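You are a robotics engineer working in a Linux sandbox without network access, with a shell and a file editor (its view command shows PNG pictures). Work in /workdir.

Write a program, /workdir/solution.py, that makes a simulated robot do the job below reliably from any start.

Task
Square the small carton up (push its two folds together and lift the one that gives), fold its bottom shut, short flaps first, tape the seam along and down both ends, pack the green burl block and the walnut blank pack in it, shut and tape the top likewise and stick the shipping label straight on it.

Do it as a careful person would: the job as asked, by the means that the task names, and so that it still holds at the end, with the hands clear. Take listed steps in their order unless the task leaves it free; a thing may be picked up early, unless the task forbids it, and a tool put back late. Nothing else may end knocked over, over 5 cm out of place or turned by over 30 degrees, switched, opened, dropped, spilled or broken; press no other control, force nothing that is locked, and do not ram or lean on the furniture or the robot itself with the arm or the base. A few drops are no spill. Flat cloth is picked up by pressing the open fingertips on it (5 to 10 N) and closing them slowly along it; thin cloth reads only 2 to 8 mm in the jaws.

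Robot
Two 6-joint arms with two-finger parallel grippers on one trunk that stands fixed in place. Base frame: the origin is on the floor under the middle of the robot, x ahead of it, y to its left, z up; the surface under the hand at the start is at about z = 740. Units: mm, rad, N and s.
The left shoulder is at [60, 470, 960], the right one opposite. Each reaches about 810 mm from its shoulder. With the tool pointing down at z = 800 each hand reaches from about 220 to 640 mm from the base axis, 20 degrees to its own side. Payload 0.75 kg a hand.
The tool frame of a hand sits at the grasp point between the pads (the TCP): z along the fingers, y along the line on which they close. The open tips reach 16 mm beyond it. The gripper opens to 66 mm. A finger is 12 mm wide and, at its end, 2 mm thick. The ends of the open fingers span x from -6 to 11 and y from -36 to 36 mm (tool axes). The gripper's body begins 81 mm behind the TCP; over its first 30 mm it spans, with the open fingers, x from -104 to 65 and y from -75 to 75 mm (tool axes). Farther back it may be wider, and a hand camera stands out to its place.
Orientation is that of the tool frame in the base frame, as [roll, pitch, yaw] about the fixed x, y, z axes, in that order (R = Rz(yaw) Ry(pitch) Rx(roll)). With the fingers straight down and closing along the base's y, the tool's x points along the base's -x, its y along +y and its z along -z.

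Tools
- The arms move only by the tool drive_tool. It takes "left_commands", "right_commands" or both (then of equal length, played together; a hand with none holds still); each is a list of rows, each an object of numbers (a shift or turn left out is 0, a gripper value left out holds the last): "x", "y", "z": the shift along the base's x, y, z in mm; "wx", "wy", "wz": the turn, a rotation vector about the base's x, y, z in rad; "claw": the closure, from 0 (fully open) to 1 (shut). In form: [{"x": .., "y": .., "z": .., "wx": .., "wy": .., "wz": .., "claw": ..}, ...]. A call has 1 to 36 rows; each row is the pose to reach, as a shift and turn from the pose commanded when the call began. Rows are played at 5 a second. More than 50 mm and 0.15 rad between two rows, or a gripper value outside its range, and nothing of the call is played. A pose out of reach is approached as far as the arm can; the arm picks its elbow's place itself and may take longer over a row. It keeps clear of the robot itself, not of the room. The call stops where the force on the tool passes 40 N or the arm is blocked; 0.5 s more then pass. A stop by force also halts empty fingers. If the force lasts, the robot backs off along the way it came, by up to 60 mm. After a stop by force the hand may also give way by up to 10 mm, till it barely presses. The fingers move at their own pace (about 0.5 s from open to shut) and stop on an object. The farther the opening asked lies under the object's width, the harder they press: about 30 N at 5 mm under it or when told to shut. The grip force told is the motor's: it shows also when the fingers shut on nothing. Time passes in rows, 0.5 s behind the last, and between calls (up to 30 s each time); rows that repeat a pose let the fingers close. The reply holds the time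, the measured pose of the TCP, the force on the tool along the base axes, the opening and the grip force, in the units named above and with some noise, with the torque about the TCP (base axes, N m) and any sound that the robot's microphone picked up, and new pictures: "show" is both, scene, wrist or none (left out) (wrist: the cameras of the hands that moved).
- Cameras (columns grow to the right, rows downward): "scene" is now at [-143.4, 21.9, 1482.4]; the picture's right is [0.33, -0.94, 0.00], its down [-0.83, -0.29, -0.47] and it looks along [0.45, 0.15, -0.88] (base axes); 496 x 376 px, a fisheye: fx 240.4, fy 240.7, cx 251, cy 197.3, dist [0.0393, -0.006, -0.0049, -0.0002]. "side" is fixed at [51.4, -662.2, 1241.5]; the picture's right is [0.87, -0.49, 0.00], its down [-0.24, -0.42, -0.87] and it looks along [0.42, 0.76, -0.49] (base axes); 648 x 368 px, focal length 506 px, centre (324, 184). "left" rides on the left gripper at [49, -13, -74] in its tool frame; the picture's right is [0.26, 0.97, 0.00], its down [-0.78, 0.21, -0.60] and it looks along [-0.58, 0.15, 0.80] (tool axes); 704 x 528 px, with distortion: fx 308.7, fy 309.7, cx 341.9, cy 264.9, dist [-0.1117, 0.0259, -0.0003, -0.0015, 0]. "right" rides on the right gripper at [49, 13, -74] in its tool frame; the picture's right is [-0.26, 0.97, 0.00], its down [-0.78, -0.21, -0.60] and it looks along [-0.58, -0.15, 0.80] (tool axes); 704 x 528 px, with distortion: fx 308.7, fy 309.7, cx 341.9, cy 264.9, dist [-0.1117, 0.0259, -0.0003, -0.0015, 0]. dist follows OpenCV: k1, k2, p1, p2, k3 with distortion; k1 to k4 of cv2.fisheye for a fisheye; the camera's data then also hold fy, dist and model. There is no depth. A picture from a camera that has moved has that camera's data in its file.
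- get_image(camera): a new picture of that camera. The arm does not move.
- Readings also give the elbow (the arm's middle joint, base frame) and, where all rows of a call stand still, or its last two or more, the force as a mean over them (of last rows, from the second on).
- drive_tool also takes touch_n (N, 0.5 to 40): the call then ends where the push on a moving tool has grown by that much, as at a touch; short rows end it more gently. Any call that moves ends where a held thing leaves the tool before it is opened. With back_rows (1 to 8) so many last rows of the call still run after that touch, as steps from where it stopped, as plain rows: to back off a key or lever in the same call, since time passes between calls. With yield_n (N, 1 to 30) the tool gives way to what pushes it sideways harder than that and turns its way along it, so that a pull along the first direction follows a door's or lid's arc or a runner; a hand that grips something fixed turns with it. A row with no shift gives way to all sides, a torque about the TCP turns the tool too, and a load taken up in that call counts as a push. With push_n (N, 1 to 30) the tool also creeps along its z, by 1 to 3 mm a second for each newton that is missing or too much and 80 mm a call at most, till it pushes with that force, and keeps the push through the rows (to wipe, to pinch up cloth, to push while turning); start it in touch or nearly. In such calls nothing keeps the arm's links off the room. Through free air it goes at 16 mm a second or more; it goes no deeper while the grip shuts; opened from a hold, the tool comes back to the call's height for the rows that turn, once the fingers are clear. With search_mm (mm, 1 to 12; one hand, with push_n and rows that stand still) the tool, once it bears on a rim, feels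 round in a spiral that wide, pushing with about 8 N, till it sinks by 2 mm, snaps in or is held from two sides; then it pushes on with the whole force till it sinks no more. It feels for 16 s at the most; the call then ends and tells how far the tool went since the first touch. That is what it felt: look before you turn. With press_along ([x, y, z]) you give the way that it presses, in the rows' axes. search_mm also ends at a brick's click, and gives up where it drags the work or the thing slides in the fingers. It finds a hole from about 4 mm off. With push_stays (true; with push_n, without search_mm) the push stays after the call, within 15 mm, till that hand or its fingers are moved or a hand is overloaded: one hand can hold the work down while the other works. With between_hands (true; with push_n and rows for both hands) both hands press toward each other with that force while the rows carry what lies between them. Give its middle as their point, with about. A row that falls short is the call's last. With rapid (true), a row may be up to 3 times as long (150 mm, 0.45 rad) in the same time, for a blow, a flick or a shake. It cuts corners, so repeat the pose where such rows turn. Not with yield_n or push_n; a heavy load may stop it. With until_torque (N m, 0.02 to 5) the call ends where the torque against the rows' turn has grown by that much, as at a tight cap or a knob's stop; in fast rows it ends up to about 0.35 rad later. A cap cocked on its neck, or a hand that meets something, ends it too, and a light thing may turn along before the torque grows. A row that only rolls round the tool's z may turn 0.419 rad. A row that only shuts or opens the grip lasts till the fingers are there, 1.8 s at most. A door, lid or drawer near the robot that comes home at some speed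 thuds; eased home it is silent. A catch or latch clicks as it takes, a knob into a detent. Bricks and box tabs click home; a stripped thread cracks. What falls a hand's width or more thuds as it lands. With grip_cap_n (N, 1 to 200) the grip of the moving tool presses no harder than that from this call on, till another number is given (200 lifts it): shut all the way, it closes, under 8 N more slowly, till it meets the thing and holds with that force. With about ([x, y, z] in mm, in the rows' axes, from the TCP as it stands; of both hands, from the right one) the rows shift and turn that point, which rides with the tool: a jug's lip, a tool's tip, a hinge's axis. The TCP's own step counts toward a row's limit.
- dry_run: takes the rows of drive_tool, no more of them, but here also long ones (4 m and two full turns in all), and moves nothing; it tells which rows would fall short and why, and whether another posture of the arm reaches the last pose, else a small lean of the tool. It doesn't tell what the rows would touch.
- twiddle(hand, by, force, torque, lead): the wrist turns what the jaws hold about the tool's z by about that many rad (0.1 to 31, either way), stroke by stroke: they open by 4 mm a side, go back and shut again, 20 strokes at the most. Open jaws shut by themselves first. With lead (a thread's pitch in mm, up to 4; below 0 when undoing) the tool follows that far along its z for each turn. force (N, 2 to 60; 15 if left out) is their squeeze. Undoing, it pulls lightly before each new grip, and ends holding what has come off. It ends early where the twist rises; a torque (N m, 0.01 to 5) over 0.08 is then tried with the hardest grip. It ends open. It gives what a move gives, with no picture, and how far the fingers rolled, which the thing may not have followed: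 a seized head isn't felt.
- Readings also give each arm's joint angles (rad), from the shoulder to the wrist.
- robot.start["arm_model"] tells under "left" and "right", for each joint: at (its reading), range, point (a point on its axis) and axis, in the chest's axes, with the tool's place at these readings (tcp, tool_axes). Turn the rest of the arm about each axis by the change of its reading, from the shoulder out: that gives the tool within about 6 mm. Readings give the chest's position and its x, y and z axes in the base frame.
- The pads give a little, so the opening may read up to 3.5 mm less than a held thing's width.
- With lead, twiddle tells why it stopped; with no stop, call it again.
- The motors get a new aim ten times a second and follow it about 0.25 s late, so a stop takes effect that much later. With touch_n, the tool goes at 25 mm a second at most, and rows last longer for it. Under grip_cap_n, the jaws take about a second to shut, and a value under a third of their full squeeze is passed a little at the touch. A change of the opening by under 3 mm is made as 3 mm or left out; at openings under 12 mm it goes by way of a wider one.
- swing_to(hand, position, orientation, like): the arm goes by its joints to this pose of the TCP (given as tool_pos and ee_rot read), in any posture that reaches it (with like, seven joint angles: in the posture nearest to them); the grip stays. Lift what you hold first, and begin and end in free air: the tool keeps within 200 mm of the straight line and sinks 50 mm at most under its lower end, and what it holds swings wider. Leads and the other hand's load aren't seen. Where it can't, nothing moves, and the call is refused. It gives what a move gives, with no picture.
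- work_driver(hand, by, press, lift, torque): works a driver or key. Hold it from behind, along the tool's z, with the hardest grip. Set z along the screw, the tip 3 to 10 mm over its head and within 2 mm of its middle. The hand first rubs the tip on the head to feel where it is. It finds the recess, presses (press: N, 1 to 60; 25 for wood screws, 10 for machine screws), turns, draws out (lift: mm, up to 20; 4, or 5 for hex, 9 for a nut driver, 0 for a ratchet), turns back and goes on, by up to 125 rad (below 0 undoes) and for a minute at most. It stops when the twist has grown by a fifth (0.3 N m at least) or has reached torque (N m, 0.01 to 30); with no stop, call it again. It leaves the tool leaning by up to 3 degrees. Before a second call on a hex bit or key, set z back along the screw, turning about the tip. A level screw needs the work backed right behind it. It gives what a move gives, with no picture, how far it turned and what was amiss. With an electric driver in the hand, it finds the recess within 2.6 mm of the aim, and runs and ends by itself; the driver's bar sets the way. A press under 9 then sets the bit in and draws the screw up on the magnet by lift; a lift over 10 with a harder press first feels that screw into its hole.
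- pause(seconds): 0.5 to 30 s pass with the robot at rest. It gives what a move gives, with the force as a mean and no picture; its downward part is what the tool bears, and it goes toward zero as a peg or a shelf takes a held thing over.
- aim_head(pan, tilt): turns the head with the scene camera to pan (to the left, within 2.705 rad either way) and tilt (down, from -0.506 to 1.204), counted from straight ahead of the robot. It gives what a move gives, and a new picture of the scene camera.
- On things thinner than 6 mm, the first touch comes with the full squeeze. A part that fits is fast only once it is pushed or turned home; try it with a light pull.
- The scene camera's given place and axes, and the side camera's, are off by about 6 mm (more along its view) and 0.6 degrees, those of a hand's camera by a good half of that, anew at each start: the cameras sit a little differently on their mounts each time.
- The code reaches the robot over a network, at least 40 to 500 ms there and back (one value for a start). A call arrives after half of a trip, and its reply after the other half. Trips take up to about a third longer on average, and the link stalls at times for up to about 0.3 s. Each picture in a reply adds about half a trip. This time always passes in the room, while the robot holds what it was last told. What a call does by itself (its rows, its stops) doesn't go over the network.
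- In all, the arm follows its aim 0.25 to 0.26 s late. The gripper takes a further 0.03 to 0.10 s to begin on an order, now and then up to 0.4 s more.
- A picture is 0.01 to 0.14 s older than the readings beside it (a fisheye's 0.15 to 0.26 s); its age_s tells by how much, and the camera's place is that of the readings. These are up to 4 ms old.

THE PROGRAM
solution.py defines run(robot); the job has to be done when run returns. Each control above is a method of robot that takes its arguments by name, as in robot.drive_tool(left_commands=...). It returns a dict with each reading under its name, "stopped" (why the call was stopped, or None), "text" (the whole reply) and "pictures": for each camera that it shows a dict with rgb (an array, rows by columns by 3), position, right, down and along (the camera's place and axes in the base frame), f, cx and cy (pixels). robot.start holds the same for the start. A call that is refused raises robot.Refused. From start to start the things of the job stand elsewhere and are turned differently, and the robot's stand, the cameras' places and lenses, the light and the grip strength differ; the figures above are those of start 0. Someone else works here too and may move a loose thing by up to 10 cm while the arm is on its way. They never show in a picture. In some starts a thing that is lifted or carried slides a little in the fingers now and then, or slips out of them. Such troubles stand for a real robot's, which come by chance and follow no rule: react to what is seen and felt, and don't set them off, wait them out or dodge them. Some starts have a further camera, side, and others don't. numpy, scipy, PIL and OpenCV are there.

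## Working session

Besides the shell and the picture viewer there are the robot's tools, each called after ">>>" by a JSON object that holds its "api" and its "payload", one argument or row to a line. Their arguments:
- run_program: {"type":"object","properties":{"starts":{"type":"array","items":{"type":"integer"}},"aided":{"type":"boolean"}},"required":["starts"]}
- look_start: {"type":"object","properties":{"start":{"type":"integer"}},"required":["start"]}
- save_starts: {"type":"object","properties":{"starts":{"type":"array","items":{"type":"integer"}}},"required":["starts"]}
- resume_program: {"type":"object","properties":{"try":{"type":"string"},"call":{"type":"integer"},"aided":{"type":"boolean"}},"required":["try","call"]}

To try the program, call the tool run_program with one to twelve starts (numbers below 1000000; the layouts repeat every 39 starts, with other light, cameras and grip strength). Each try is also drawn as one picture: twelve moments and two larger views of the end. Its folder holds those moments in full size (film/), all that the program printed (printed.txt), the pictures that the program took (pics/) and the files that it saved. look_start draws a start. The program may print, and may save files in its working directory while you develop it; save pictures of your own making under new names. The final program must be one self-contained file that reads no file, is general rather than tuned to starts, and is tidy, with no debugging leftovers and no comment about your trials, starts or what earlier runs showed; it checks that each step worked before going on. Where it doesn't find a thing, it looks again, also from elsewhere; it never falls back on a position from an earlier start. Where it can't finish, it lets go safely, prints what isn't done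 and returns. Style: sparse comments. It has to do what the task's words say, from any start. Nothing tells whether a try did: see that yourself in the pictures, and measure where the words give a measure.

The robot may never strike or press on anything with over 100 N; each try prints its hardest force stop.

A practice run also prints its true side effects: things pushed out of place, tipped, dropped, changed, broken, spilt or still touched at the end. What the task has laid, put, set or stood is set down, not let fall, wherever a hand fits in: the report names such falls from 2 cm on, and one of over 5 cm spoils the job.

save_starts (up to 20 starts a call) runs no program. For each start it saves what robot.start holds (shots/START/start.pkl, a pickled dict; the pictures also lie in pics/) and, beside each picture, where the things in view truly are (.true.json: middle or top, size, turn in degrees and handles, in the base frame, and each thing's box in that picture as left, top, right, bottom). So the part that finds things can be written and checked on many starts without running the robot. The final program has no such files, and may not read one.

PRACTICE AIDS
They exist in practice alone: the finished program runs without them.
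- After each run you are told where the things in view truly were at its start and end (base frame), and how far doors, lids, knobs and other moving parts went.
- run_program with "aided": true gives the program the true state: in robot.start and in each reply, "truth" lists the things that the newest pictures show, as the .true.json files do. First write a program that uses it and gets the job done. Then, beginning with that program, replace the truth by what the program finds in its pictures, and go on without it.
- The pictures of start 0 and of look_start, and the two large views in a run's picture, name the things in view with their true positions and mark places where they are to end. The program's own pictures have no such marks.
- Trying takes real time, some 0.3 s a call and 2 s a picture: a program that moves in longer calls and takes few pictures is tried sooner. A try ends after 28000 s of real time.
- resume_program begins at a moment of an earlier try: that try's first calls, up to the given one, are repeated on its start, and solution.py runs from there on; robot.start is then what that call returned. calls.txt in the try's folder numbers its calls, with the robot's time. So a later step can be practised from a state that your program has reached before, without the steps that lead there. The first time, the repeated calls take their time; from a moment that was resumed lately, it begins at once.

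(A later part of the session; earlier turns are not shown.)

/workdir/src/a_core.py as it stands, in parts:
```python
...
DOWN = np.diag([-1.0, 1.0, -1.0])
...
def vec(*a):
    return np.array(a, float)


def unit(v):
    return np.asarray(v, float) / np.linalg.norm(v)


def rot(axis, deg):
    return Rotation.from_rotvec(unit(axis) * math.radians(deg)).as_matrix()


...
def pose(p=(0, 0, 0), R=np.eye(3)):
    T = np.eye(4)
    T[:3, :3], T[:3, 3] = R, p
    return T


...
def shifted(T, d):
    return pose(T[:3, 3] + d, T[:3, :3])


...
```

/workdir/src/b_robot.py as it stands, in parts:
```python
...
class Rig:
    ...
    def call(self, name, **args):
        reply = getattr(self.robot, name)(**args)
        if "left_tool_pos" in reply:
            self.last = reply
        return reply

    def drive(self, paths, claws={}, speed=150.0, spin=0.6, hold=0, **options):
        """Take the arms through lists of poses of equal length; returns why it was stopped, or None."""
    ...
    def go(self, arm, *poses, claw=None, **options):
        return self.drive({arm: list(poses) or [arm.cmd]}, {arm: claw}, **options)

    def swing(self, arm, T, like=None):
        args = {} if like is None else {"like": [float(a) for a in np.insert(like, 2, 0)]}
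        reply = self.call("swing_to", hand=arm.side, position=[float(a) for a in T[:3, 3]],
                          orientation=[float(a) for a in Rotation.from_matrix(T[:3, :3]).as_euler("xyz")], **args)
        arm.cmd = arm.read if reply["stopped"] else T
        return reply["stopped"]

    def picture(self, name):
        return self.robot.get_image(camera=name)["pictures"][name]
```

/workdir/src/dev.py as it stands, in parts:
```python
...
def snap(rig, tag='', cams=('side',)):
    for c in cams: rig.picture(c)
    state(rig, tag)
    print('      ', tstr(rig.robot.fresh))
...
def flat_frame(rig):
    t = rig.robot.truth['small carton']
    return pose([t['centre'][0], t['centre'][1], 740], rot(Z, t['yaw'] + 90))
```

```bash
cd /workdir && cat src/b_robot.py src/dev.py ex/erect0.py mk.sh p.sh last.sh mont.py tab.py && python3 tab.py
```

```text
def row(base, T, claw):
    d = T[:3, 3] - base[:3, 3]
    w = rotvec(T[:3, :3] @ base[:3, :3].T)
    out = dict(zip(("x", "y", "z", "wx", "wy", "wz"), map(float, (*d, *w))))
    if claw is not None:
        out["claw"] = float(claw)
    return out


class Arm:
    def __init__(self, rig, side):
        self.rig, self.side = rig, side
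        self.cmd = self.read

    @property
    def read(self):
        r = self.rig.last
        return pose(r[self.side + "_tool_pos"], Rotation.from_euler("xyz", r[self.side + "_ee_rot"]).as_matrix())

    @property
    def q(self):
        return np.delete(np.array(self.rig.last[self.side + "_joint angles"], float), 2)

    @property
    def opening(self):
        return self.rig.last[self.side + "_finger_gap"]

    @property
    def force(self):
        return np.array(self.rig.last[self.side + "_contact_force"], float)


class Rig:
    def __init__(self, robot):
        self.robot, self.last = robot, robot.start
        self.left, self.right = Arm(self, "left"), Arm(self, "right")

    def call(self, name, **args):
        reply = getattr(self.robot, name)(**args)
        if "left_tool_pos" in reply:
            self.last = reply
        return reply

    def drive(self, paths, claws={}, speed=150.0, spin=0.6, hold=0, **options):
        """Take the arms through lists of poses of equal length; returns why it was stopped, or None."""
        arms = list(paths)
        steps = {a: [] for a in arms}
        at = {a: a.cmd for a in arms}
        for i in range(len(paths[arms[0]])):
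            gaps = [gap(at[a], paths[a][i]) for a in arms]
            n = max(1, *(math.ceil(max(d / min(speed / 5, 48), w / min(spin / 5, 0.145)) - 1e-6) for d, w in gaps))
            for a in arms:
                steps[a] += [blend(at[a], paths[a][i], (k + 1) / n) for k in range(n)]
                at[a] = paths[a][i]
        for a in arms:
            steps[a] += [at[a]] * hold
        total = len(steps[arms[0]])
        for a in arms:
            q = a.q
            for T in steps[a]:
                q = nearest(a.side, T, q)
                if q is None or margin(q) < -0.1:
                    raise Failed(f"the {a.side} hand can't reach {T[:3, 3].round()} {q}")
        size = math.ceil(total / math.ceil(total / 36))
        for i in range(0, total, size):
            rows = {a.side + "_commands": [row(a.cmd, T, claws.get(a)) for T in steps[a][i:i + size]] for a in arms}
            reply = self.call("drive_tool", **rows, **options)
            for a in arms:
                short = any(key.startswith(a.side + " hand") and "reach" in key for key in reply)
                if short:
                    print("SHORT", [(k, v) for k, v in reply.items() if "reach" in k])
                a.cmd = a.read if reply["stopped"] or short else steps[a][i:i + size][-1]
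            if reply["stopped"]:
                return reply["stopped"]

    def go(self, arm, *poses, claw=None, **options):
        return self.drive({arm: list(poses) or [arm.cmd]}, {arm: claw}, **options)

    def swing(self, arm, T, like=None):
        args = {} if like is None else {"like": [float(a) for a in np.insert(like, 2, 0)]}
        reply = self.call("swing_to", hand=arm.side, position=[float(a) for a in T[:3, 3]],
                          orientation=[float(a) for a in Rotation.from_matrix(T[:3, :3]).as_euler("xyz")], **args)
        arm.cmd = arm.read if reply["stopped"] else T
        return reply["stopped"]

    def picture(self, name):
        return self.robot.get_image(camera=name)["pictures"][name]

import pickle, json
np.set_printoptions(precision=1, suppress=True, linewidth=200)
LOG = []
import builtins
_OUT = []
def print(*a):
    _OUT.append(' '.join(str(x) for x in a))
SEEN = {}
def tstr(r):
    out = []
    for t in r.get('truth', []):
        n = t['name']
        if n.startswith('small carton ') and 'now' in t:
            if t['now'] not in (0, 178): out.append('%s=%.1f' % (''.join(w[0] for w in n.split()[2:]) if 'back' not in n else 'K' + ''.join(w[0] for w in n.split()[3:]), t['now']))
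        elif n in ('small carton', 'red tape gun', 'shipping label') or 'tape' in n:
            if n != 'small carton' and SEEN.get(n) == (t['centre'], t['yaw'], t['tilt']): continue
            SEEN[n] = (t['centre'], t['yaw'], t['tilt'])
            out.append('%s%s y%d t%d;' % (n.split()[-1], [int(a) for a in t['centre']], t['yaw'], t['tilt']))
    return ' '.join(sorted(out))
class Spy:
    def __init__(self, robot):
        self.r, self.start, self.Refused, self.n = robot, robot.start, robot.Refused, 0
        self.truth = {t['name']: t for t in robot.start.get('truth', [])}
        self.fresh = robot.start
        self.last = robot.start
    def __getattr__(self, name):
        f = getattr(self.r, name)
        def g(**a):
            r = f(**a)
            self.n += 1
            self.fresh = r
            if 'left_tool_pos' in r: self.last = r
            for t in r.get('truth', []): self.truth[t['name']] = t
            LOG.append(dict(n=self.n, name=name, args=a, reply={k: v for k, v in r.items() if k != 'pictures'},
                            pics={c: {k: v for k, v in p.items() if k != 'rgb'} for c, p in r.get('pictures', {}).items()}))
            if r.get('stopped'): print('  [%d] STOPPED %s' % (self.n, r['stopped'][:95]))
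            for k in r:
                if 'sound' in k or 'heard' in k or 'short' in k: print('  [%d] %s: %s' % (self.n, k, r[k]))
            return r
        return g
def state(rig, tag=''):
    s = '[%d t=%.0f] %s' % (rig.robot.n, rig.last['time_s'], tag)
    for a in (rig.left, rig.right):
        s += ' | %s p%s e%s F%s g%.0f' % (a.side[0].upper(), a.read[:3, 3].round().astype(int), (a.read[:3, 3] - a.cmd[:3, 3]).round().astype(int), a.force.round().astype(int), a.opening)
    print(s)
def snap(rig, tag='', cams=('side',)):
    for c in cams: rig.picture(c)
    state(rig, tag)
    print('      ', tstr(rig.robot.fresh))
def run(robot):
    rig = Rig(Spy(robot))
    try:
        experiment(rig)
    except Exception:
        import traceback
        print(traceback.format_exc()[-700:])
    finally:
        open('out.txt', 'w').write('\n'.join(_OUT) + '\n')
        pickle.dump(LOG, open('log.pkl', 'wb'))

CAM0 = {'right': pose([49, 13, -74], np.column_stack([[-0.26, 0.97, 0], [-0.78, -0.21, -0.60], [-0.58, -0.15, 0.80]])),
       'left': pose([49, -13, -74], np.column_stack([[0.26, 0.97, 0], [-0.78, 0.21, -0.60], [-0.58, 0.15, 0.80]]))}
for _T in CAM0.values():
    _u, _, _vt = np.linalg.svd(_T[:3, :3]); _T[:3, :3] = _u @ _vt
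def dev_view(side, target, d, dist, up=None, off=22):
    """tool pose so that the camera looks at target from direction d (target above the fingers in the picture)"""
    d = unit(d)
    best = None
    for roll in ([0] if up is not None else range(0, 360, 15)):
        C = pose(np.array(target) + d * dist, aim(-d, np.cross(up if up is not None else Z + 0.01 * X, d)) @ rot(Z, roll) @ rot(X, -off))
        T = C @ inv(CAM0[side])
        for q in inverse(side, T)[:1]:
            low = min(apply(T, [[x, y, z] for x in (-104, 65) for y in (-75, 75) for z in (-81, -111)] + [[0, 36, 16], [0, -36, 16]])[:, 2])
            sc = min(margin(q), 0.3) - 0.1 * abs(q[3]) - 0.03 * abs(q[5]) + min(low - 800, 0) / 100
            if best is None or sc > best[0]: best = (sc, T, q, low)
    return best
def flat_frame(rig):
    t = rig.robot.truth['small carton']
    return pose([t['centre'][0], t['centre'][1], 740], rot(Z, t['yaw'] + 90))
def erect(rig, amax=100, verbose=True):
    L, R = rig.left, rig.right
    tl, tr, gl, gr = 25, 25, 4, 17
    rig.picture('scene')
    C = flat_frame(rig)
    RL = rot(X, -tl) @ DOWN
    RR = rot(X, tr) @ DOWN
    ol, orr = vec(0, -gl / 2 - 2, 16), vec(0, gr / 2 + 2, 16)
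    def lp(y, z): return C @ pose(vec(0, y, z) - RL @ ol, RL)
    def rp(y, z): return C @ pose(vec(0, y, z) - RR @ orr, RR)
    rig.drive({L: [lp(120, 80)], R: [rp(-275, 80)]}, {L: 1 - gl / 66, R: 1 - gr / 66})
    rig.drive({L: [lp(120, 14)], R: [rp(-275, 20)]}, speed=80)
    rig.go(L, shifted(L.cmd, [0, 0, -25]), touch_n=3)
    rig.go(R, shifted(R.cmd, [0, 0, -25]), touch_n=3)
    ey = C[:3, 1]
    L0, R0 = L.cmd, R.cmd
    rig.drive({L: [shifted(L0, -ey * 14), shifted(L0, -ey * 36 + Z * 6)], R: [shifted(R0, ey * 17), shifted(R0, ey * 47 + Z * 9)]}, speed=40)
    rig.go(R, shifted(R.cmd, Z * 30), speed=20)
    snap(rig, 'liftR', ('scene',))
    def arc(a, pre):
        a = math.radians(a)
        y, z = -110 - 150 * math.cos(a), 3.6 + 150 * math.sin(a)
        d = unit(vec(110 - y, 3.6 - z))
        return rp(y + pre * d[0], z + pre * d[1] + 5)
    rig.drive({L: [shifted(L0, -ey * 20 + Z * 2)], R: [arc(25, 12)]}, speed=50); snap(rig, 'a25', ('scene',))
    for a in range(40, amax + 1, 15):
        rig.go(R, arc(a, 6), speed=60)
        if verbose: snap(rig, 'a%d' % a, ('scene', 'right') if a in (55, 85) else ('scene',))
    return C, arc
#!/bin/bash
# mk.sh experiment.py : builds solution.py from src/[a-c]_*.py + dev.py + experiment
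cd /workdir; cat src/?_*.py src/dev.py "$@" > solution.py; python3 -m py_compile solution.py
#!/bin/bash
grep -v '^\s*$' $(/workdir/last.sh)out.txt | grep -v "force on the tool changed" | cut -c1-${1:-220}
#!/bin/bash
ls -d /workdir/runs/*/ | tail -1
#!/usr/bin/env python3
"""mont.py out cols scale files...  (file may end in @x0,y0,x1,y1)"""
import sys,os
from PIL import Image, ImageDraw
def mont(out,cols,scale,files):
    ims=[]
    for f in files:
        crop=None
        if '@' in f: f,c=f.split('@'); crop=tuple(map(int,c.split(',')))
        im=Image.open(f).convert('RGB')
        if crop: im=im.crop(crop)
        im=im.resize((int(im.width*scale),int(im.height*scale)),Image.LANCZOS)
        ImageDraw.Draw(im).text((3,3),os.path.basename(f)[:-4],fill=(255,255,0))
        ims.append(im)
    W=max(i.width for i in ims);H=max(i.height for i in ims)
    rows=(len(ims)+cols-1)//cols
    M=Image.new('RGB',(W*cols,H*rows))
    for i,im in enumerate(ims): M.paste(im,((i%cols)*W,(i//cols)*H))
    M.save(out)
if __name__=='__main__':
    mont(sys.argv[1],int(sys.argv[2]),float(sys.argv[3]),sys.argv[4:])
import json,glob,pickle,collections
names=collections.Counter()
for s in range(39):
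    T={}
    for f in glob.glob(f'shots/{s}/pics/*.true.json'):
        for t in json.load(open(f))['things']:
            T[t['name']]=t
    for n in T: names[n]+=1
    def g(n):
        t=T.get(n)
        if not t: return '   -   '
        return '%4d %4d %3d y%4d'%(*t['centre'],t.get('yaw',0))
    d=pickle.load(open(f'shots/{s}/start.pkl','rb'))
    print(s,'|',' | '.join(g(n) for n in ['small carton','green burl block','walnut blank pack','shipping label','label feeder','maple pen blank']), 'side' in d['pictures'])
    for n in T:
        if 'tape' in n: print('      ',T[n])
print(names)
0 |  427   -8 742 y -70 |  359  233 757 y 102 |  454  294 751 y -75 |  547  231 815 y -90 |  573  231 777 y -90 |  397  415 785 y -90 True
1 |  395 -135 742 y -90 |  335   65 757 y  -4 |  363  146 751 y -14 |  505  140 815 y -90 |  531  140 777 y -90 |  347  405 785 y -90 True
2 |  420  -85 742 y -86 |  455  148 757 y  54 |  489  310 751 y-104 |  596  250 815 y -70 |  621  259 777 y -70 |  397  505 785 y -90 True
3 |  395 -135 742 y -90 |  372   79 757 y   9 |  317  241 751 y  10 |  505  140 815 y -90 |  531  140 777 y -90 |  347  315 785 y -90 True
4 |  470 -192 742 y -94 |  338   53 757 y -88 |  360  191 751 y 165 |  555  140 815 y -90 |  581  140 777 y -90 |  397  360 785 y -90 True
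5 |  495  -35 742 y -90 |  532  128 757 y -17 |  500  262 751 y  75 |  605  240 815 y -90 |  631  240 777 y -90 |  447  460 785 y -90 True
6 |    -    |  353   78 757 y-158 |  385  184 751 y  22 |  589  170 815 y -93 |    -    |  397  360 785 y -90 True
7 |  406 -130 742 y-115 |  342  103 757 y -26 |  395  255 751 y -49 |  547  206 815 y-115 |  570  195 777 y-115 |  347  410 785 y -90 True
8 |  445  -85 742 y -90 |  348  107 757 y 173 |  347  234 751 y  -1 |  555  190 815 y -90 |  581  190 777 y -90 |  397  455 785 y -90 True
9 |  465 -133 742 y-106 |  395  119 757 y -73 |  518  152 751 y -67 |  635  156 815 y -78 |    -    |  447  365 785 y -90 True
10 |  498 -180 742 y -91 |  393   25 757 y-106 |  283  101 751 y -95 |  546   31 815 y -62 |  569   43 777 y -62 |  347  355 785 y -90 True
11 |  423 -108 742 y -76 |  345  211 757 y-105 |  475  257 751 y-102 |  608   72 815 y-100 |    -    |  397  405 785 y -90 True
12 |  465  -68 742 y-110 |  364  123 757 y-167 |  335  215 751 y   4 |  505  190 815 y -90 |  531  190 777 y -90 |  347  365 785 y -90 True
13 |  438  -68 742 y -87 |  398  131 757 y -40 |  419  268 751 y  25 |  562  233 815 y-112 |    -    |  397  410 785 y -90 True
14 |  455  -50 742 y -66 |  326  163 757 y -74 |  487  288 751 y-105 |  575  227 815 y -88 |  601  228 777 y -88 |  397  460 785 y -90 True
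15 |  433  -90 742 y -91 |  418   87 757 y 180 |  356  288 751 y -13 |  511  251 815 y-114 |  535  240 777 y-114 |  397  415 785 y -90 True
16 |  518  -27 742 y -91 |  443  134 757 y -12 |  434  267 751 y-114 |  586  269 815 y -80 |  612  273 777 y -80 |  397  505 785 y -90 True
17 |  397 -158 742 y -63 |  365   34 757 y -16 |  421  212 751 y 162 |  556   78 815 y -92 |    -    |  397  315 785 y -90 True
18 |  420  -44 742 y -97 |  379  191 757 y  52 |  374  304 751 y 178 |  561  253 815 y-127 |  582  238 777 y-127 |  397  460 785 y -90 True
19 |  418 -161 742 y -90 |  367   51 757 y 137 |  401  192 751 y  69 |  561  112 815 y-110 |    -    |  397  315 785 y -90 True
20 |  322   -3 742 y -88 |  311  202 757 y 121 |  335  360 751 y  14 |  522  292 815 y -86 |  548  294 777 y -86 |  347  510 785 y -90 True
21 |  489  -68 742 y -92 |  350  142 757 y  14 |  345  288 751 y 140 |  514  223 815 y -88 |  540  224 777 y -88 |  397  505 785 y -90 True
22 |  474 -217 742 y-130 |  403   56 757 y -77 |  362  178 751 y-159 |  494   61 815 y -92 |  520   60 777 y -92 |  347  310 785 y -90 True
23 |  369  -76 742 y -73 |  478  152 757 y  83 |  354  194 751 y  53 |  575  149 815 y-106 |    -    |    -    True
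24 |  406  -51 742 y -52 |  365  160 757 y 169 |  410  302 751 y -39 |  554  204 815 y-118 |    -    |  397  415 785 y -90 True
25 |  374 -125 742 y -85 |  377   74 757 y-163 |  457  201 751 y -88 |  584  183 815 y-105 |    -    |  397  360 785 y -90 True
26 |  369 -158 742 y -76 |  462   43 757 y-179 |  380  227 751 y 158 |  519  173 815 y-100 |    -    |  347  315 785 y -90 True
27 |  442  -94 742 y-116 |  369  130 757 y-177 |  388  264 751 y -40 |  527  123 815 y -61 |  550  136 777 y -61 |  347  410 785 y -90 True
28 |  445 -135 742 y -90 |  410  249 757 y-176 |  385  165 751 y   4 |  555  140 815 y -90 |    -    |  397  405 785 y -90 True
29 |  403  -51 742 y -85 |  364  122 757 y-173 |  393  247 751 y -29 |  555  140 815 y -96 |    -    |  397  365 785 y -90 True
30 |  407 -281 742 y -82 |  350  -10 757 y -41 |  517  139 751 y-178 |  548  -20 815 y -88 |    -    |    -    True
31 |  397  -76 742 y -73 |  362  134 757 y   1 |  362  275 751 y  30 |  496  269 815 y -80 |  522  274 777 y -80 |  397  460 785 y -90 True
32 |  417  -20 742 y -84 |  390  190 757 y  -5 |  404  340 751 y  96 |  584  305 815 y-118 |  607  292 777 y-118 |  397  510 785 y -90 True
33 |  447 -105 742 y -76 |  422  104 757 y-149 |  370  255 751 y-141 |  552  172 815 y-102 |    -    |  347  410 785 y -90 True
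34 |  415 -138 742 y -77 |  321   84 757 y-152 |  351  203 751 y -30 |  606  128 815 y -85 |  632  130 777 y -85 |  347  410 785 y -90 True
35 |    -    |  396  -19 757 y  98 |  357  135 751 y   6 |  513    1 815 y-117 |    -    |  397  260 785 y -90 True
36 |  482  -85 742 y -98 |  354   90 757 y  72 |  302  256 751 y  79 |  547  172 815 y-103 |  572  166 777 y-103 |  347  455 785 y -90 True
37 |  464 -100 742 y-104 |  370  108 757 y  86 |  427  240 751 y -10 |  564  179 815 y -69 |  588  188 777 y -69 |  397  405 785 y -90 True
38 |  438  -95 742 y -91 |  416   75 757 y 170 |  405  297 751 y   5 |  505  190 815 y -90 |  531  190 777 y -90 |  347  455 785 y -90 True
Counter({'green burl block': 39, 'small carton inside': 39, 'walnut blank pack': 39, 'shipping label': 39, 'small carton front bottom flap': 39, 'small carton left bottom flap': 39, 'small carton left wall': 38, 'small carton': 37, 'small carton back bottom flap': 37, 'maple pen blank': 37, 'small carton back wall': 35, 'small carton left top flap': 29, 'blue sealing ring': 29, 'small carton front top flap': 25, 'label feeder': 24, 'small carton right bottom flap': 19, 'small carton back top flap': 16, 'small carton right wall': 8, 'push-in hose tail': 2, 'wide steel washer': 2, 'small carton right top flap': 2, 'fittings board': 1, 'carton leaflet': 1})
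```

```bash
cd /workdir && cat shots/1/pics/*scene*.true.json | head -c 5000; ls runs; ls start0/pics pics
```

```text
{"time_s": 0.0, "things": [{"name": "small carton", "centre": [395.0, -135.0, 742.0], "size": [220.0, 101.0, 4.0], "yaw": -90.0, "tilt": 0, "foot_top_z": [740.0, 743.0]}, {"name": "green burl block", "centre": [335.0, 65.0, 757.0], "size": [120.0, 45.0, 34.0], "yaw": -4.0, "tilt": 0, "foot_top_z": [740.0, 774.0], "box": [150, 210, 173, 247]}, {"name": "small carton inside", "top": [350.0, -135.0, 818.0], "size": [208.0, 138.0], "yaw": -90.0}, {"name": "walnut blank pack", "centre": [363.0, 146.0, 751.0], "size": [130.0, 44.0, 22.0], "yaw": -14.0, "tilt": 0, "foot_top_z": [740.0, 762.0], "box": [132, 214, 148, 250]}, {"name": "shipping label", "centre": [505.0, 140.0, 815.0], "size": [76.0, 114.0, 0.0], "yaw": -90.0, "tilt": 0, "foot_top_z": [814.0, 816.0], "box": [116, 178, 139, 208]}, {"name": "label feeder", "centre": [531.0, 140.0, 777.0], "size": [120.0, 118.0, 75.0], "yaw": -90.0, "tilt": 0, "foot_top_z": [740.0, 815.0], "box": [111, 172, 149, 214]}, {"name": "maple pen blank", "centre": [347.0, 315.0, 785.0], "size": [20.0, 20.0, 80.0], "yaw": -90.0, "tilt": 0, "foot_top_z": [745.0, 825.0], "box": [88, 241, 103, 257]}, {"name": "small carton left bottom flap", "centre": [310.0, -100.0, 748.0], "handles": [[280.0, -124.0, 749.0]], "moves": "turns", "axis": [0.0, -1.0, 0.03], "pivot": [348.0, -100.0, 748.0], "now": 0.0, "shut_open": [90.0, 0.0], "box": [184, 200, 228, 234]}, {"name": "small carton front bottom flap", "centre": [306.0, -135.0, 742.0], "handles": [[276.0, -99.0, 742.0]], "moves": "turns", "axis": [0.0, 1.0, 0.0], "pivot": [344.0, -135.0, 742.0], "now": 0.0, "shut_open": [90.0, 0.0], "box": [191, 201, 246, 235]}, {"name": "maple pen blank",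 "centre": [347.0, 360.0, 785.0], "size": [20.0, 20.0, 80.0], "yaw": -90.0, "tilt": 0, "foot_top_z": [745.0, 825.0], "box": [77, 245, 94, 261]}, {"name": "small carton left wall", "centre": [395.0, -100.0, 748.0], "moves": "turns", "axis": [-1.0, 0.0, 0.0], "pivot": [395.0, -175.0, 749.0], "now": 2.0, "shut_open": [90.0, 0.0], "box": [175, 182, 220, 217]}, {"name": "blue sealing ring", "centre": [281.0, 331.0, 767.0], "size": [20.0, 20.0, 3.0], "yaw": -90.0, "tilt": 0, "foot_top_z": [766.0, 769.0]}, {"name": "small carton back bottom flap", "centre": [306.0, -285.0, 751.0], "handles": [[276.0, -321.0, 751.0]], "moves": "turns", "axis": [0.0, -1.0, 0.0], "pivot": [344.0, -285.0, 751.0], "now": 0.0, "shut_open": [90.0, 0.0], "box": [222, 180, 281, 216]}, {"name": "small carton back wall", "centre": [395.0, -285.0, 751.0], "moves": "turns", "axis": [-1.0, 0.0, 0.0], "pivot": [395.0, -395.0, 749.0], "now": 178.0, "shut_open": [90.0, 0.0], "box": [210, 162, 271, 201]}, {"name": "small carton left top flap", "centre": [480.0, -100.0, 748.0], "handles": [[510.0, -100.0, 748.0]], "moves": "turns", "axis": [0.0, 1.0, -0.03], "pivot": [442.0, -100.0, 748.0], "now": 0.0, "shut_open": [90.0, 0.0], "box": [170, 170, 210, 197]}, {"name": "maple pen blank", "centre": [347.0, 405.0, 785.0], "size": [20.0, 20.0, 80.0], "yaw": -90.0, "tilt": 0, "foot_top_z": [745.0, 825.0], "box": [68, 250, 84, 265]}]}003_start6
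004_start1
005_start1
006_start1
007_start1
008_start1
009_start1
010_start1
011_start20
012_start20
013_start20
014_start32
015_start32
016_start32
pics:

start0/pics:
000_left.json
000_left.png
000_right.json
000_right.png
000_scene.json
000_scene.png
000_side.json
000_side.png
```

View /workdir/start0/pics/000_side.png

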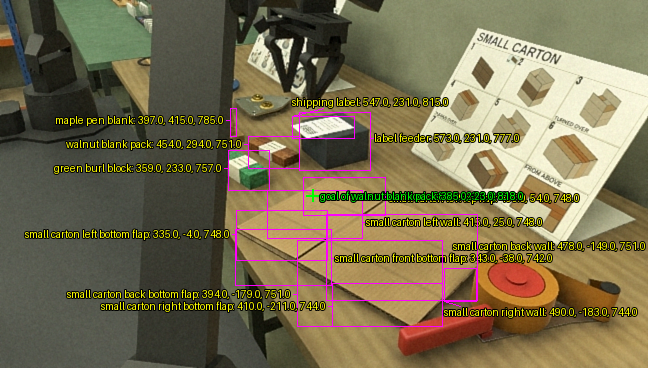

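View /workdir/start0/pics/000_scene.png

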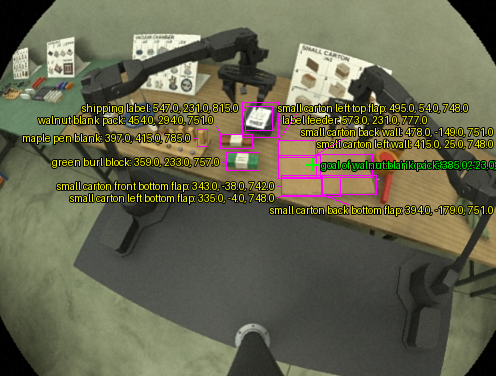

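```bash
cd /workdir && for d in runs/*; do echo $d $(ls $d/pics | wc -l); done; ls runs/004_start1/pics runs/005_start1/pics runs/006_start1/pics; cat ex/e1.py ex/e2.py ex/e3.py | head -120
```

```text
runs/003_start6 8
runs/004_start1 24
runs/005_start1 42
runs/006_start1 34
runs/007_start1 10
runs/008_start1 48
runs/009_start1 84
runs/010_start1 26
runs/011_start20 58
runs/012_start20 26
runs/013_start20 48
runs/014_start32 48
runs/015_start32 48
runs/016_start32 74
runs/004_start1/pics:
000_left.json
000_left.png
000_right.json
000_right.png
000_scene.json
000_scene.png
000_side.json
000_side.png
002_right.json
002_right.png
004_right.json
004_right.png
006_right.json
006_right.png
009_right.json
009_right.png
011_right.json
011_right.png
014_left.json
014_left.png
015_scene.json
015_scene.png
016_side.json
016_side.png

runs/005_start1/pics:
000_left.json
000_left.png
000_right.json
000_right.png
000_scene.json
000_scene.png
000_side.json
000_side.png
001_scene.json
001_scene.png
003_right.json
003_right.png
005_right.json
005_right.png
008_right.json
008_right.png
010_right.json
010_right.png
012_right.json
012_right.png
013_side.json
013_side.png
016_right.json
016_right.png
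018_right.json
018_right.png
019_side.json
019_side.png
022_right.json
022_right.png
023_side.json
023_side.png
025_left.json
025_left.png
028_left.json
028_left.png
031_left.json
031_left.png
033_left.json
033_left.png
036_left.json
036_left.png

runs/006_start1/pics:
000_left.json
000_left.png
000_right.json
000_right.png
000_scene.json
000_scene.png
000_side.json
000_side.png
002_right.json
002_right.png
004_right.json
004_right.png
008_right.json
008_right.png
010_right.json
010_right.png
013_right.json
013_right.png
015_right.json
015_right.png
017_right.json
017_right.png
020_right.json
020_right.png
022_right.json
022_right.png
026_left.json
026_left.png
028_left.json
028_left.png
030_left.json
030_left.png
034_left.json
034_left.png

CAM = {'right': pose([49, 13, -74], np.column_stack([[-0.26, 0.97, 0], [-0.78, -0.21, -0.60], [-0.58, -0.15, 0.80]])),
       'left': pose([49, -13, -74], np.column_stack([[0.26, 0.97, 0], [-0.78, 0.21, -0.60], [-0.58, 0.15, 0.80]]))}
def experiment(rig):
    L, R = rig.left, rig.right
    rig.call('aim_head', pan=-0.3, tilt=0.95)
    # hold the gun by its handle from above and lift it
    h = vec(337, -568, 769)
    Rg = rot(Z, 5) @ DOWN
    for p, Rm in [([330, -540, 960], Rg), ([400, -540, 900], rot(Z, 5) @ rot(Y, -25) @ DOWN), ([500, -530, 880], rot(Z, 5) @ rot(Y, -25) @ DOWN)]:
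        rig.swing(R, pose(p, Rm)); snap(rig, 'view', ('right',))
    rig.swing(R, pose(h + [0, 0, 100], Rg)); snap(rig, 'above', ('right',))
    rig.go(R, pose(h + [25, 2, 60], Rg), pose(h + [25, 2, 0], Rg), speed=80); snap(rig, 'at', ('right', 'side'))
    rig.go(R, claw=1, hold=4); snap(rig, 'grip', ('right',))
    rig.go(R, shifted(R.cmd, [0, 0, 120]), speed=80); snap(rig, 'lift', ('right', 'side'))
    print(rig.last['text'])
    print(rig.robot.truth['red tape gun'])
    rig.go(R, pose([330, -250, 900], rot(Z, 60) @ DOWN), speed=150); snap(rig, 'show', ('right', 'side'))
    print(rig.robot.truth['red tape gun'])
    tip = vec(330, -250, 900) + rot(Z, 60) @ vec(200, 0, 0)
    for d in [(0, 1, 0.8), (-0.6, 0.8, 0.3), (-0.3, 0.3, 1), (0.3, 1, 0.2), (-1, 0.6, 0.6)]:
        d = unit(d)
        C = pose(tip + d * 210, aim(-d, np.cross(Z, d)) )
        T = C @ pose(R=rot(X, -18)) @ inv(CAM['left'])
        u, _, vt = np.linalg.svd(T[:3, :3]); T[:3, :3] = u @ vt
        print(T[:3, 3], [np.round(q, 2).tolist() for q in inverse('left', T)])
        try:
            rig.swing(L, T); snap(rig, 'lview', ('left',))
        except rig.robot.Refused as e: print(e)
def experiment(rig):
    L, R = rig.left, rig.right
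    def view(a, target, d, dist, **k):
        b = dev_view(a.side, target, d, dist, **k)
        if b is None or b[3] < 765: print('no view', d); return
        try:
            rig.swing(a, b[1], like=b[2]); rig.picture(a.side); state(rig, str(d))
        except rig.robot.Refused as e: print(e)
    view(R, [700, -210, 860], (-1, 0, 0.8), 330, off=35)
    view(R, [690, -150, 780], (-1, 0, 0.9), 190, off=25)
    rig.swing(R, pose([400, -400, 1000], DOWN))
    tip = vec(560, -540, 769)
    for d, dist in [((0, 0, 1), 190), ((-0.2, 0.5, 1), 170), ((0, 1, 0.9), 170), ((0.3, 0.7, 1), 170), ((-0.2, -0.6, 1), 180)]:
        view(R, tip, d, dist)
    view(R, [430, -543, 769], (0, 0, 1), 300, off=30)
    view(R, [370, -560, 769], (0, 1, 0.8), 220, off=30)
    rig.swing(R, pose([400, -200, 900], DOWN))
    view(L, [400, -200, 950], (0, 1, 0.05), 260, off=15)
    rig.swing(R, pose([400, -200, 900], rot(Z, 90) @ DOWN))
    rig.picture('left')
    rig.go(R, claw=1, hold=3)
    rig.picture('left')
    rig.swing(R, pose([400, -200, 900], rot(Z, 45) @ DOWN))
    rig.go(R, claw=0, hold=3)
    rig.picture('left')
def experiment(rig):
    L, R = rig.left, rig.right
    rig.call('aim_head', pan=-0.3, tilt=0.95)
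    x = 395
    RL = rot(Z, -90) @ DOWN
    RL = rot(X, -15) @ RL
    RR = rot(X, 25) @ DOWN
    def rp(y, z, Rm=RR):   # lower fingertip at y, z
        return pose(vec(x, y, z) - Rm @ vec(0, -33, 16), Rm)
    rig.swing(R, rp(-410, 840))
    rig.go(L, pose([x, -5, 960], RL), pose([x, -5, 860], RL))
    rig.drive({L: [pose([x, -10, 765], RL)], R: [rp(-410, 750)]}, speed=80); snap(rig, 'down')
    rig.go(L, shifted(L.cmd, [0, 0, -20]), touch_n=3); state(rig, 'Ltouch')
    rig.go(R, shifted(R.cmd, [0, 0, -20]), touch_n=3); state(rig, 'Rtouch')
    rig.go(L, shifted(L.cmd, [0, -8, 1]))
    snap(rig, 'ready', ('side', 'right', 'left'))
    rig.go(R, rp(-388, 744), speed=40); snap(rig, 'push', ('side', 'right'))
    for a in [5, 10, 20, 40, 60, 80, 90, 100]:
        r = 146
        y, z = -243 - r * math.cos(math.radians(a)), 742 + r * math.sin(math.radians(a))
        rig.go(R, rp(y, z - 6), speed=80); snap(rig, 'a%d' % a, ('side', 'right') if a in (20, 90) else ('side',))
    rig.go(R, shifted(R.cmd, [0, -60, 0]), speed=50); snap(rig, 'back')
    rig.go(R, shifted(R.cmd, [0, -30, 90]), speed=80); snap(rig, 'off')
    rig.call('pause', seconds=10); snap(rig, 'later')
```

```bash
cd /workdir && R=runs/006_start1/pics && python3 mont.py v/a.png 2 1.0 $R/002_right.png $R/004_right.png $R/008_right.png $R/010_right.png $R/013_right.png $R/020_right.png
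```

```text
(no output)
```

View /workdir/v/a.png

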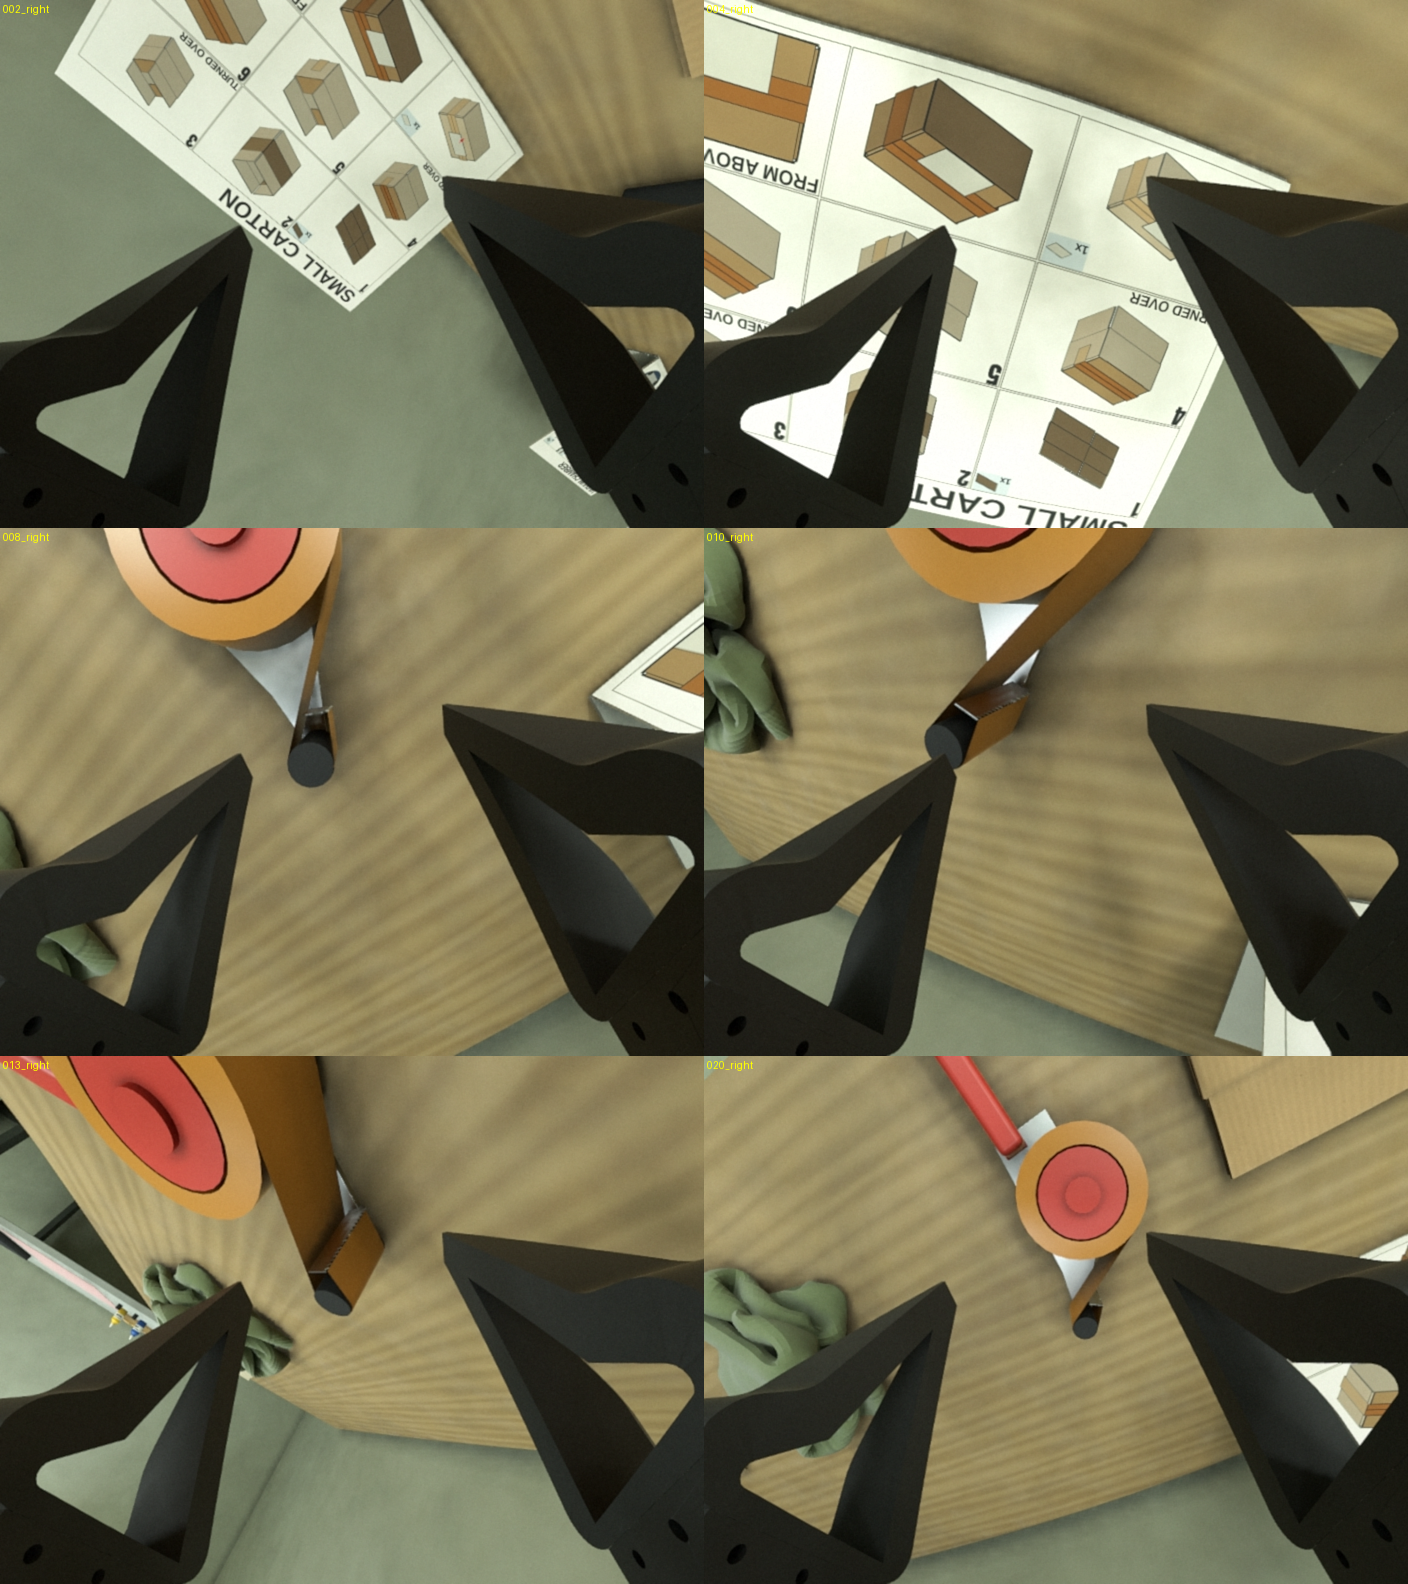

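```bash
cd /workdir && cat > ex/f1.py <<'EOF'
def theta(rig):
    rig.picture('scene')
    for t in rig.robot.fresh.get('truth', []):
        if t['name'] == 'small carton left wall': return t['now']
        if t['name'] == 'small carton back wall': return 180 - t['now']
    return -1
def experiment(rig):
    L, R = rig.left, rig.right
    rig.call('aim_head', pan=-0.1, tilt=0.95)
    tl, tr, gl, gr = 25, 25, 4, 17
    C = flat_frame(rig)
    RL = rot(X, -tl) @ DOWN
    RR = rot(X, tr) @ DOWN
    ol, orr = vec(0, -gl / 2 - 2, 16), vec(0, gr / 2 + 2, 16)
    def lp(y, z): return C @ pose(vec(0, y, z) - RL @ ol, RL)
    def rp(y, z): return C @ pose(vec(0, y, z) - RR @ orr, RR)
    rig.drive({L: [lp(120, 80)], R: [rp(-275, 80)]}, {L: 1 - gl / 66, R: 1 - gr / 66})
    rig.drive({L: [lp(120, 14)], R: [rp(-275, 20)]}, speed=80)
    rig.go(L, shifted(L.cmd, [0, 0, -25]), touch_n=3)
    rig.go(R, shifted(R.cmd, [0, 0, -25]), touch_n=3)
    ey = C[:3, 1]
    L0, R0 = L.cmd, R.cmd
    rig.drive({L: [shifted(L0, -ey * 14), shifted(L0, -ey * 36 + Z * 6)], R: [shifted(R0, ey * 17), shifted(R0, ey * 47 + Z * 9)]}, speed=40)
    snap(rig, 'press', ('scene',))
    for k in range(8):
        rig.go(R, shifted(R.cmd, Z * 9 + ey * (1 + k * 0.5)), speed=20)
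        th = theta(rig); snap(rig, 'lift%d' % k, ('scene',))
        if th > 8: break
    def arc(a, pre):
        a = math.radians(a)
        y, z = -110 - 150 * math.cos(a), 3.6 + 150 * math.sin(a)
        d = unit(vec(110 - y, 3.6 - z))
        return rp(y + pre * d[0], z + pre * d[1] + 8)
    rig.drive({L: [shifted(L0, -ey * 20 + Z * 2)], R: [arc(max(th + 6, 20), 12)]}, speed=50); snap(rig, 'a20', ('scene',))
    rig.go(R, arc(35, 6), speed=60); snap(rig, 'a35', ('scene',))
    rig.go(R, arc(50, 4), speed=60); snap(rig, 'a50', ('scene', 'side'))
    rig.go(R, shifted(R.cmd, -ey * 20), speed=60); snap(rig, 'b20', ('scene',))
    rig.go(R, shifted(R.cmd, -ey * 30), speed=60); snap(rig, 'b50', ('scene',))
    rig.go(R, shifted(R.cmd, -ey * 30), speed=60); snap(rig, 'b80', ('scene', 'side'))
    rig.call('pause', seconds=10); snap(rig, 'later', ('scene',))
EOF
./mk.sh ex/f1.py
```

```text
(no output)
```

>>> {"api": "run_program", "payload": {
  "starts": [32],
  "aided": true
}}

```text
start 32: the program ran to its end; ended at 43 s after 35 calls; force stops 0; side effects: none; picture: runs/017_start32/film.png
truly, at the start (base frame, mm): small carton middle [417.0, -20.0, 742.0], turned -84.0 degrees; green burl block middle [390.0, 190.0, 757.0], turned -5.0 degrees; small carton inside top [373.0, -24.0, 818.0], turned -84.0 degrees; walnut blank pack middle [404.0, 340.0, 751.0], turned 96.0 degrees; shipping label middle [584.0, 305.0, 815.0], turned -118.0 degrees; small carton front bottom flap middle [329.0, -29.0, 742.0], turned to 0.0 degrees (shut 90.0, open 0.0); small carton left bottom flap middle [329.0, 6.0, 748.0], turned to 0.0 degrees (shut 90.0, open 0.0); small carton back bottom flap middle [345.0, -178.0, 751.0], turned to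 0.0 degrees (shut 90.0, open 0.0); small carton left wall middle [413.0, 15.0, 748.0], turned to 2.0 degrees (shut 90.0, open 0.0); maple pen blank middle [397.0, 465.0, 785.0], turned -90.0 degrees; small carton back wall middle [433.0, -169.0, 751.0], turned to 178.0 degrees (shut 90.0, open 0.0); maple pen blank middle [397.0, 510.0, 785.0], turned -90.0 degrees; label feeder middle [607.0, 292.0, 777.0], turned -118.0 degrees; blue sealing ring middle [331.0, 481.0, 767.0], turned -90.0 degrees; small carton left top flap middle [498.0, 24.0, 748.0], turned to 0.0 degrees (shut 90.0, open 0.0); small carton front top flap middle [505.0, -10.0, 742.0], turned to 0.0 degrees (shut 90.0, open 0.0)
truly, at the end (base frame, mm): small carton middle [423.0, -21.0, 742.0], turned -84.0 degrees; green burl block middle [390.0, 190.0, 757.0], turned -5.0 degrees; small carton inside top [378.0, -26.0, 818.0], turned -84.0 degrees; walnut blank pack middle [404.0, 340.0, 751.0], turned 96.0 degrees; shipping label middle [584.0, 305.0, 815.0], turned -118.0 degrees; small carton left wall middle [419.0, 15.0, 760.0], turned to 11.1 degrees (shut 90.0, open 0.0); small carton left top flap middle [503.0, 24.0, 760.0], turned to -0.0 degrees (shut 90.0, open 0.0); small carton left bottom flap middle [334.0, 6.0, 760.0], turned to -0.0 degrees (shut 90.0, open 0.0); red tape gun middle [506.0, -391.0, 769.0], turned 30.0 degrees; small carton front top flap middle [511.0, -12.0, 742.0], turned to 0.0 degrees (shut 90.0, open 0.0); small carton front bottom flap middle [334.0, -31.0, 742.0], turned to 0.0 degrees (shut 90.0, open 0.0); small carton right wall middle [442.0, -204.0, 756.0], turned to 11.1 degrees (shut 90.0, open 0.0); small carton back wall middle [438.0,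 -168.0, 775.0], turned to 168.9 degrees (shut 90.0, open 0.0); small carton right bottom flap middle [358.0, -213.0, 756.0], turned to -0.1 degrees (shut 90.0, open 0.0); small carton right top flap middle [527.0, -195.0, 756.0], turned to -0.1 degrees (shut 90.0, open 0.0); small carton back bottom flap middle [350.0, -177.0, 775.0], turned to 0.0 degrees (shut 90.0, open 0.0)
truly, parts that move: small carton front bottom flap turns from 90 (shut) to 0 (open) degrees: 0 at the start, 0 to 0 on the way, 0 at the end; small carton left bottom flap turns from 90 (shut) to 0 (open) degrees: 0 at the start, 0 to 0 on the way, -0 at the end; small carton back bottom flap turns from 90 (shut) to 0 (open) degrees: 0 at the start, 0 to 0 on the way, 0 at the end; small carton left wall turns from 90 (shut) to 0 (open) degrees: 2 at the start, 2 to 45.9 on the way, 11.1 at the end; small carton back wall turns from 90 (shut) to 0 (open) degrees: 178 at the start, 134.1 to 178 on the way, 168.9 at the end; small carton left top flap turns from 90 (shut) to 0 (open) degrees: 0 at the start, 0 to 0 on the way, -0 at the end; small carton front top flap turns from 90 (shut) to 0 (open) degrees: 0 at the start, 0 to 0 on the way, 0 at the end; small carton back top flap turns from 90 (shut) to 0 (open) degrees: 0 at the start, 0 to 0 on the way, 0 at the end
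```

```bash
cd /workdir && ./p.sh
```

```text
[7 t=12] press | L p[415  96 755] e[ 8 20 -5] F[-5 15  2] g2 | R p[ 447 -295  762] e[  6 -32  -8] F[  0 -11  -1] g15
       carton[423, -21, 742] y-84 t0; gun[506, -391, 769] y30 t0; label[584, 305, 815] y-118 t0; lw=2.0
[10 t=14] lift0 | L p[415  96 755] e[ 8 20 -5] F[-4 14  3] g2 | R p[ 448 -295  767] e[  7 -33 -12] F[  1 -13  -2] g15
       carton[423, -21, 743] y-84 t1; lw=2.0
[13 t=16] lift1 | L p[415  96 755] e[ 8 20 -5] F[-4 13  3] g2 | R p[ 448 -295  776] e[  8 -34 -12] F[  1 -12  -2] g15
       carton[423, -21, 746] y-84 t2; lw=2.0
[16 t=18] lift2 | L p[415  96 755] e[ 8 20 -5] F[-5 14  3] g2 | R p[ 448 -294  785] e[  8 -35 -12] F[  1 -13  -1] g15
       Kw=168.9 carton[423, -21, 742] y-84 t0; lw=11.1
[19 t=20] lift3 | L p[415  96 755] e[ 8 20 -5] F[-4 14  3] g2 | R p[ 448 -291  794] e[  9 -34 -12] F[  0 -12  -1] g15
       Kw=165.0 carton[424, -21, 742] y-83 t0; lw=15.0
[21 t=22] a20 | L p[414  99 754] e[ 8  6 -2] F[3 2 3] g3 | R p[ 446 -290  803] e[  2 -17 -10] F[ 0 -6 -1] g16
       Kw=168.1 carton[422, -20, 747] y-84 t3; lw=11.9
[23 t=24] a35 | L p[414 100 754] e[ 8  8 -2] F[1 4 3] g2 | R p[ 448 -283  836] e[  5 -21 -10] F[ 0 -7  0] g16
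       Kw=168.2 carton[423, -18, 757] y-83 t8; lw=11.8
[26 t=26] a50 | L p[414 100 754] e[ 8  8 -2] F[3 1 3] g2 | R p[ 443 -250  865] e[  3 -13 -10] F[-1 -2 -1] g16
       Kw=134.1 carton[423, -20, 743] y-84 t0; lw=45.9
[28 t=28] b20 | L p[414 100 754] e[ 8  7 -2] F[3 0 2] g3 | R p[ 446 -260  870] e[ 4 -2 -6] F[2 0 0] g17
       Kw=143.6 carton[423, -20, 751] y-84 t4; lw=36.4
[30 t=30] b50 | L p[414 100 754] e[ 8  7 -2] F[3 1 2] g3 | R p[ 447 -285  870] e[ 2  3 -5] F[ 3  1 -1] g17
       Kw=168.9 carton[423, -21, 742] y-84 t0; lw=11.1 rbf=-0.1
[33 t=31] b80 | L p[413  99 754] e[ 8  7 -2] F[3 0 3] g3 | R p[ 451 -314  870] e[ 3  3 -5] F[3 0 0] g17
       Kw=168.9 carton[423, -21, 742] y-84 t0; lw=11.1 rbf=-0.1
[35 t=43] later | L p[413  99 754] e[ 8  7 -2] F[1 1 2] g4 | R p[ 451 -314  870] e[ 3  3 -5] F[3 1 0] g17
       Kw=168.9 carton[423, -21, 742] y-84 t0; lw=11.1 rbf=-0.1
```

```bash
cd /workdir && cat >> src/dev.py <<'EOF'
def theta(rig):
    rig.picture('scene')
    for t in rig.robot.fresh.get('truth', []):
        if t['name'] == 'small carton left wall': return t['now']
        if t['name'] == 'small carton back wall': return 180 - t['now']
    return -1
def sync(rig, arm, d=(0, 0, 0)):
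    rig.swing(arm, shifted(arm.read, d), like=arm.q)
EOF
cat > ex/f2.py <<'EOF'
def experiment(rig):
    L, R = rig.left, rig.right
    C = pose([423, -21, 740], rot(Z, 6)); ey = C[:3, 1]
    sync(rig, R)
    g = 30
    RR = rot(X, 40) @ DOWN
    def rp(y, z): return C @ pose(vec(0, y, z) - RR @ vec(0, -6, 8), RR)
    def arc(a, pre, up=6):
        a = math.radians(a)
        y, z = -110 - 150 * math.cos(a), 3.6 + 150 * math.sin(a)
        d = unit(vec(110 - y, 3.6 - z))
        return rp(y + pre * d[0], z + pre * d[1] + up)
    rig.go(R, rp(-300, 90), claw=1 - g / 66)
    rig.go(R, rp(-285, 44), speed=60); snap(rig, 'pre', ('scene', 'side'))
    rig.go(R, arc(11, 0), speed=60); snap(rig, 'at', ('scene', 'right'))
    for a, pre in [(11, 25), (20, 25), (30, 22), (45, 18), (60, 15), (72, 15)]:
        rig.go(R, arc(a, pre), speed=60); snap(rig, 'a%d' % a, ('scene', 'side') if a == 45 else ('scene',))
    rig.go(L, shifted(L.cmd, ey * 25), shifted(L.cmd, ey * 110 + Z * 80), speed=100); snap(rig, 'Lout', ('scene',))
    for top in (90, 110, 130):
        for a in range(80, top + 1, 10):
            rig.go(R, arc(a, 12, -2), speed=60)
        snap(rig, 'top%d' % top, ('scene', 'side') if top == 110 else ('scene',))
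    for a in (120, 110, 100, 90, 80):
        rig.go(R, arc(a, 0, 6), speed=60); snap(rig, 'back%d' % a, ('scene',))
    rig.go(R, shifted(R.cmd, -ey * 60 + Z * 50), speed=60); snap(rig, 'off', ('scene',))
    rig.call('pause', seconds=20); snap(rig, 'later', ('scene', 'side'))
EOF
./mk.sh ex/f2.py
```

```text
(no output)
```

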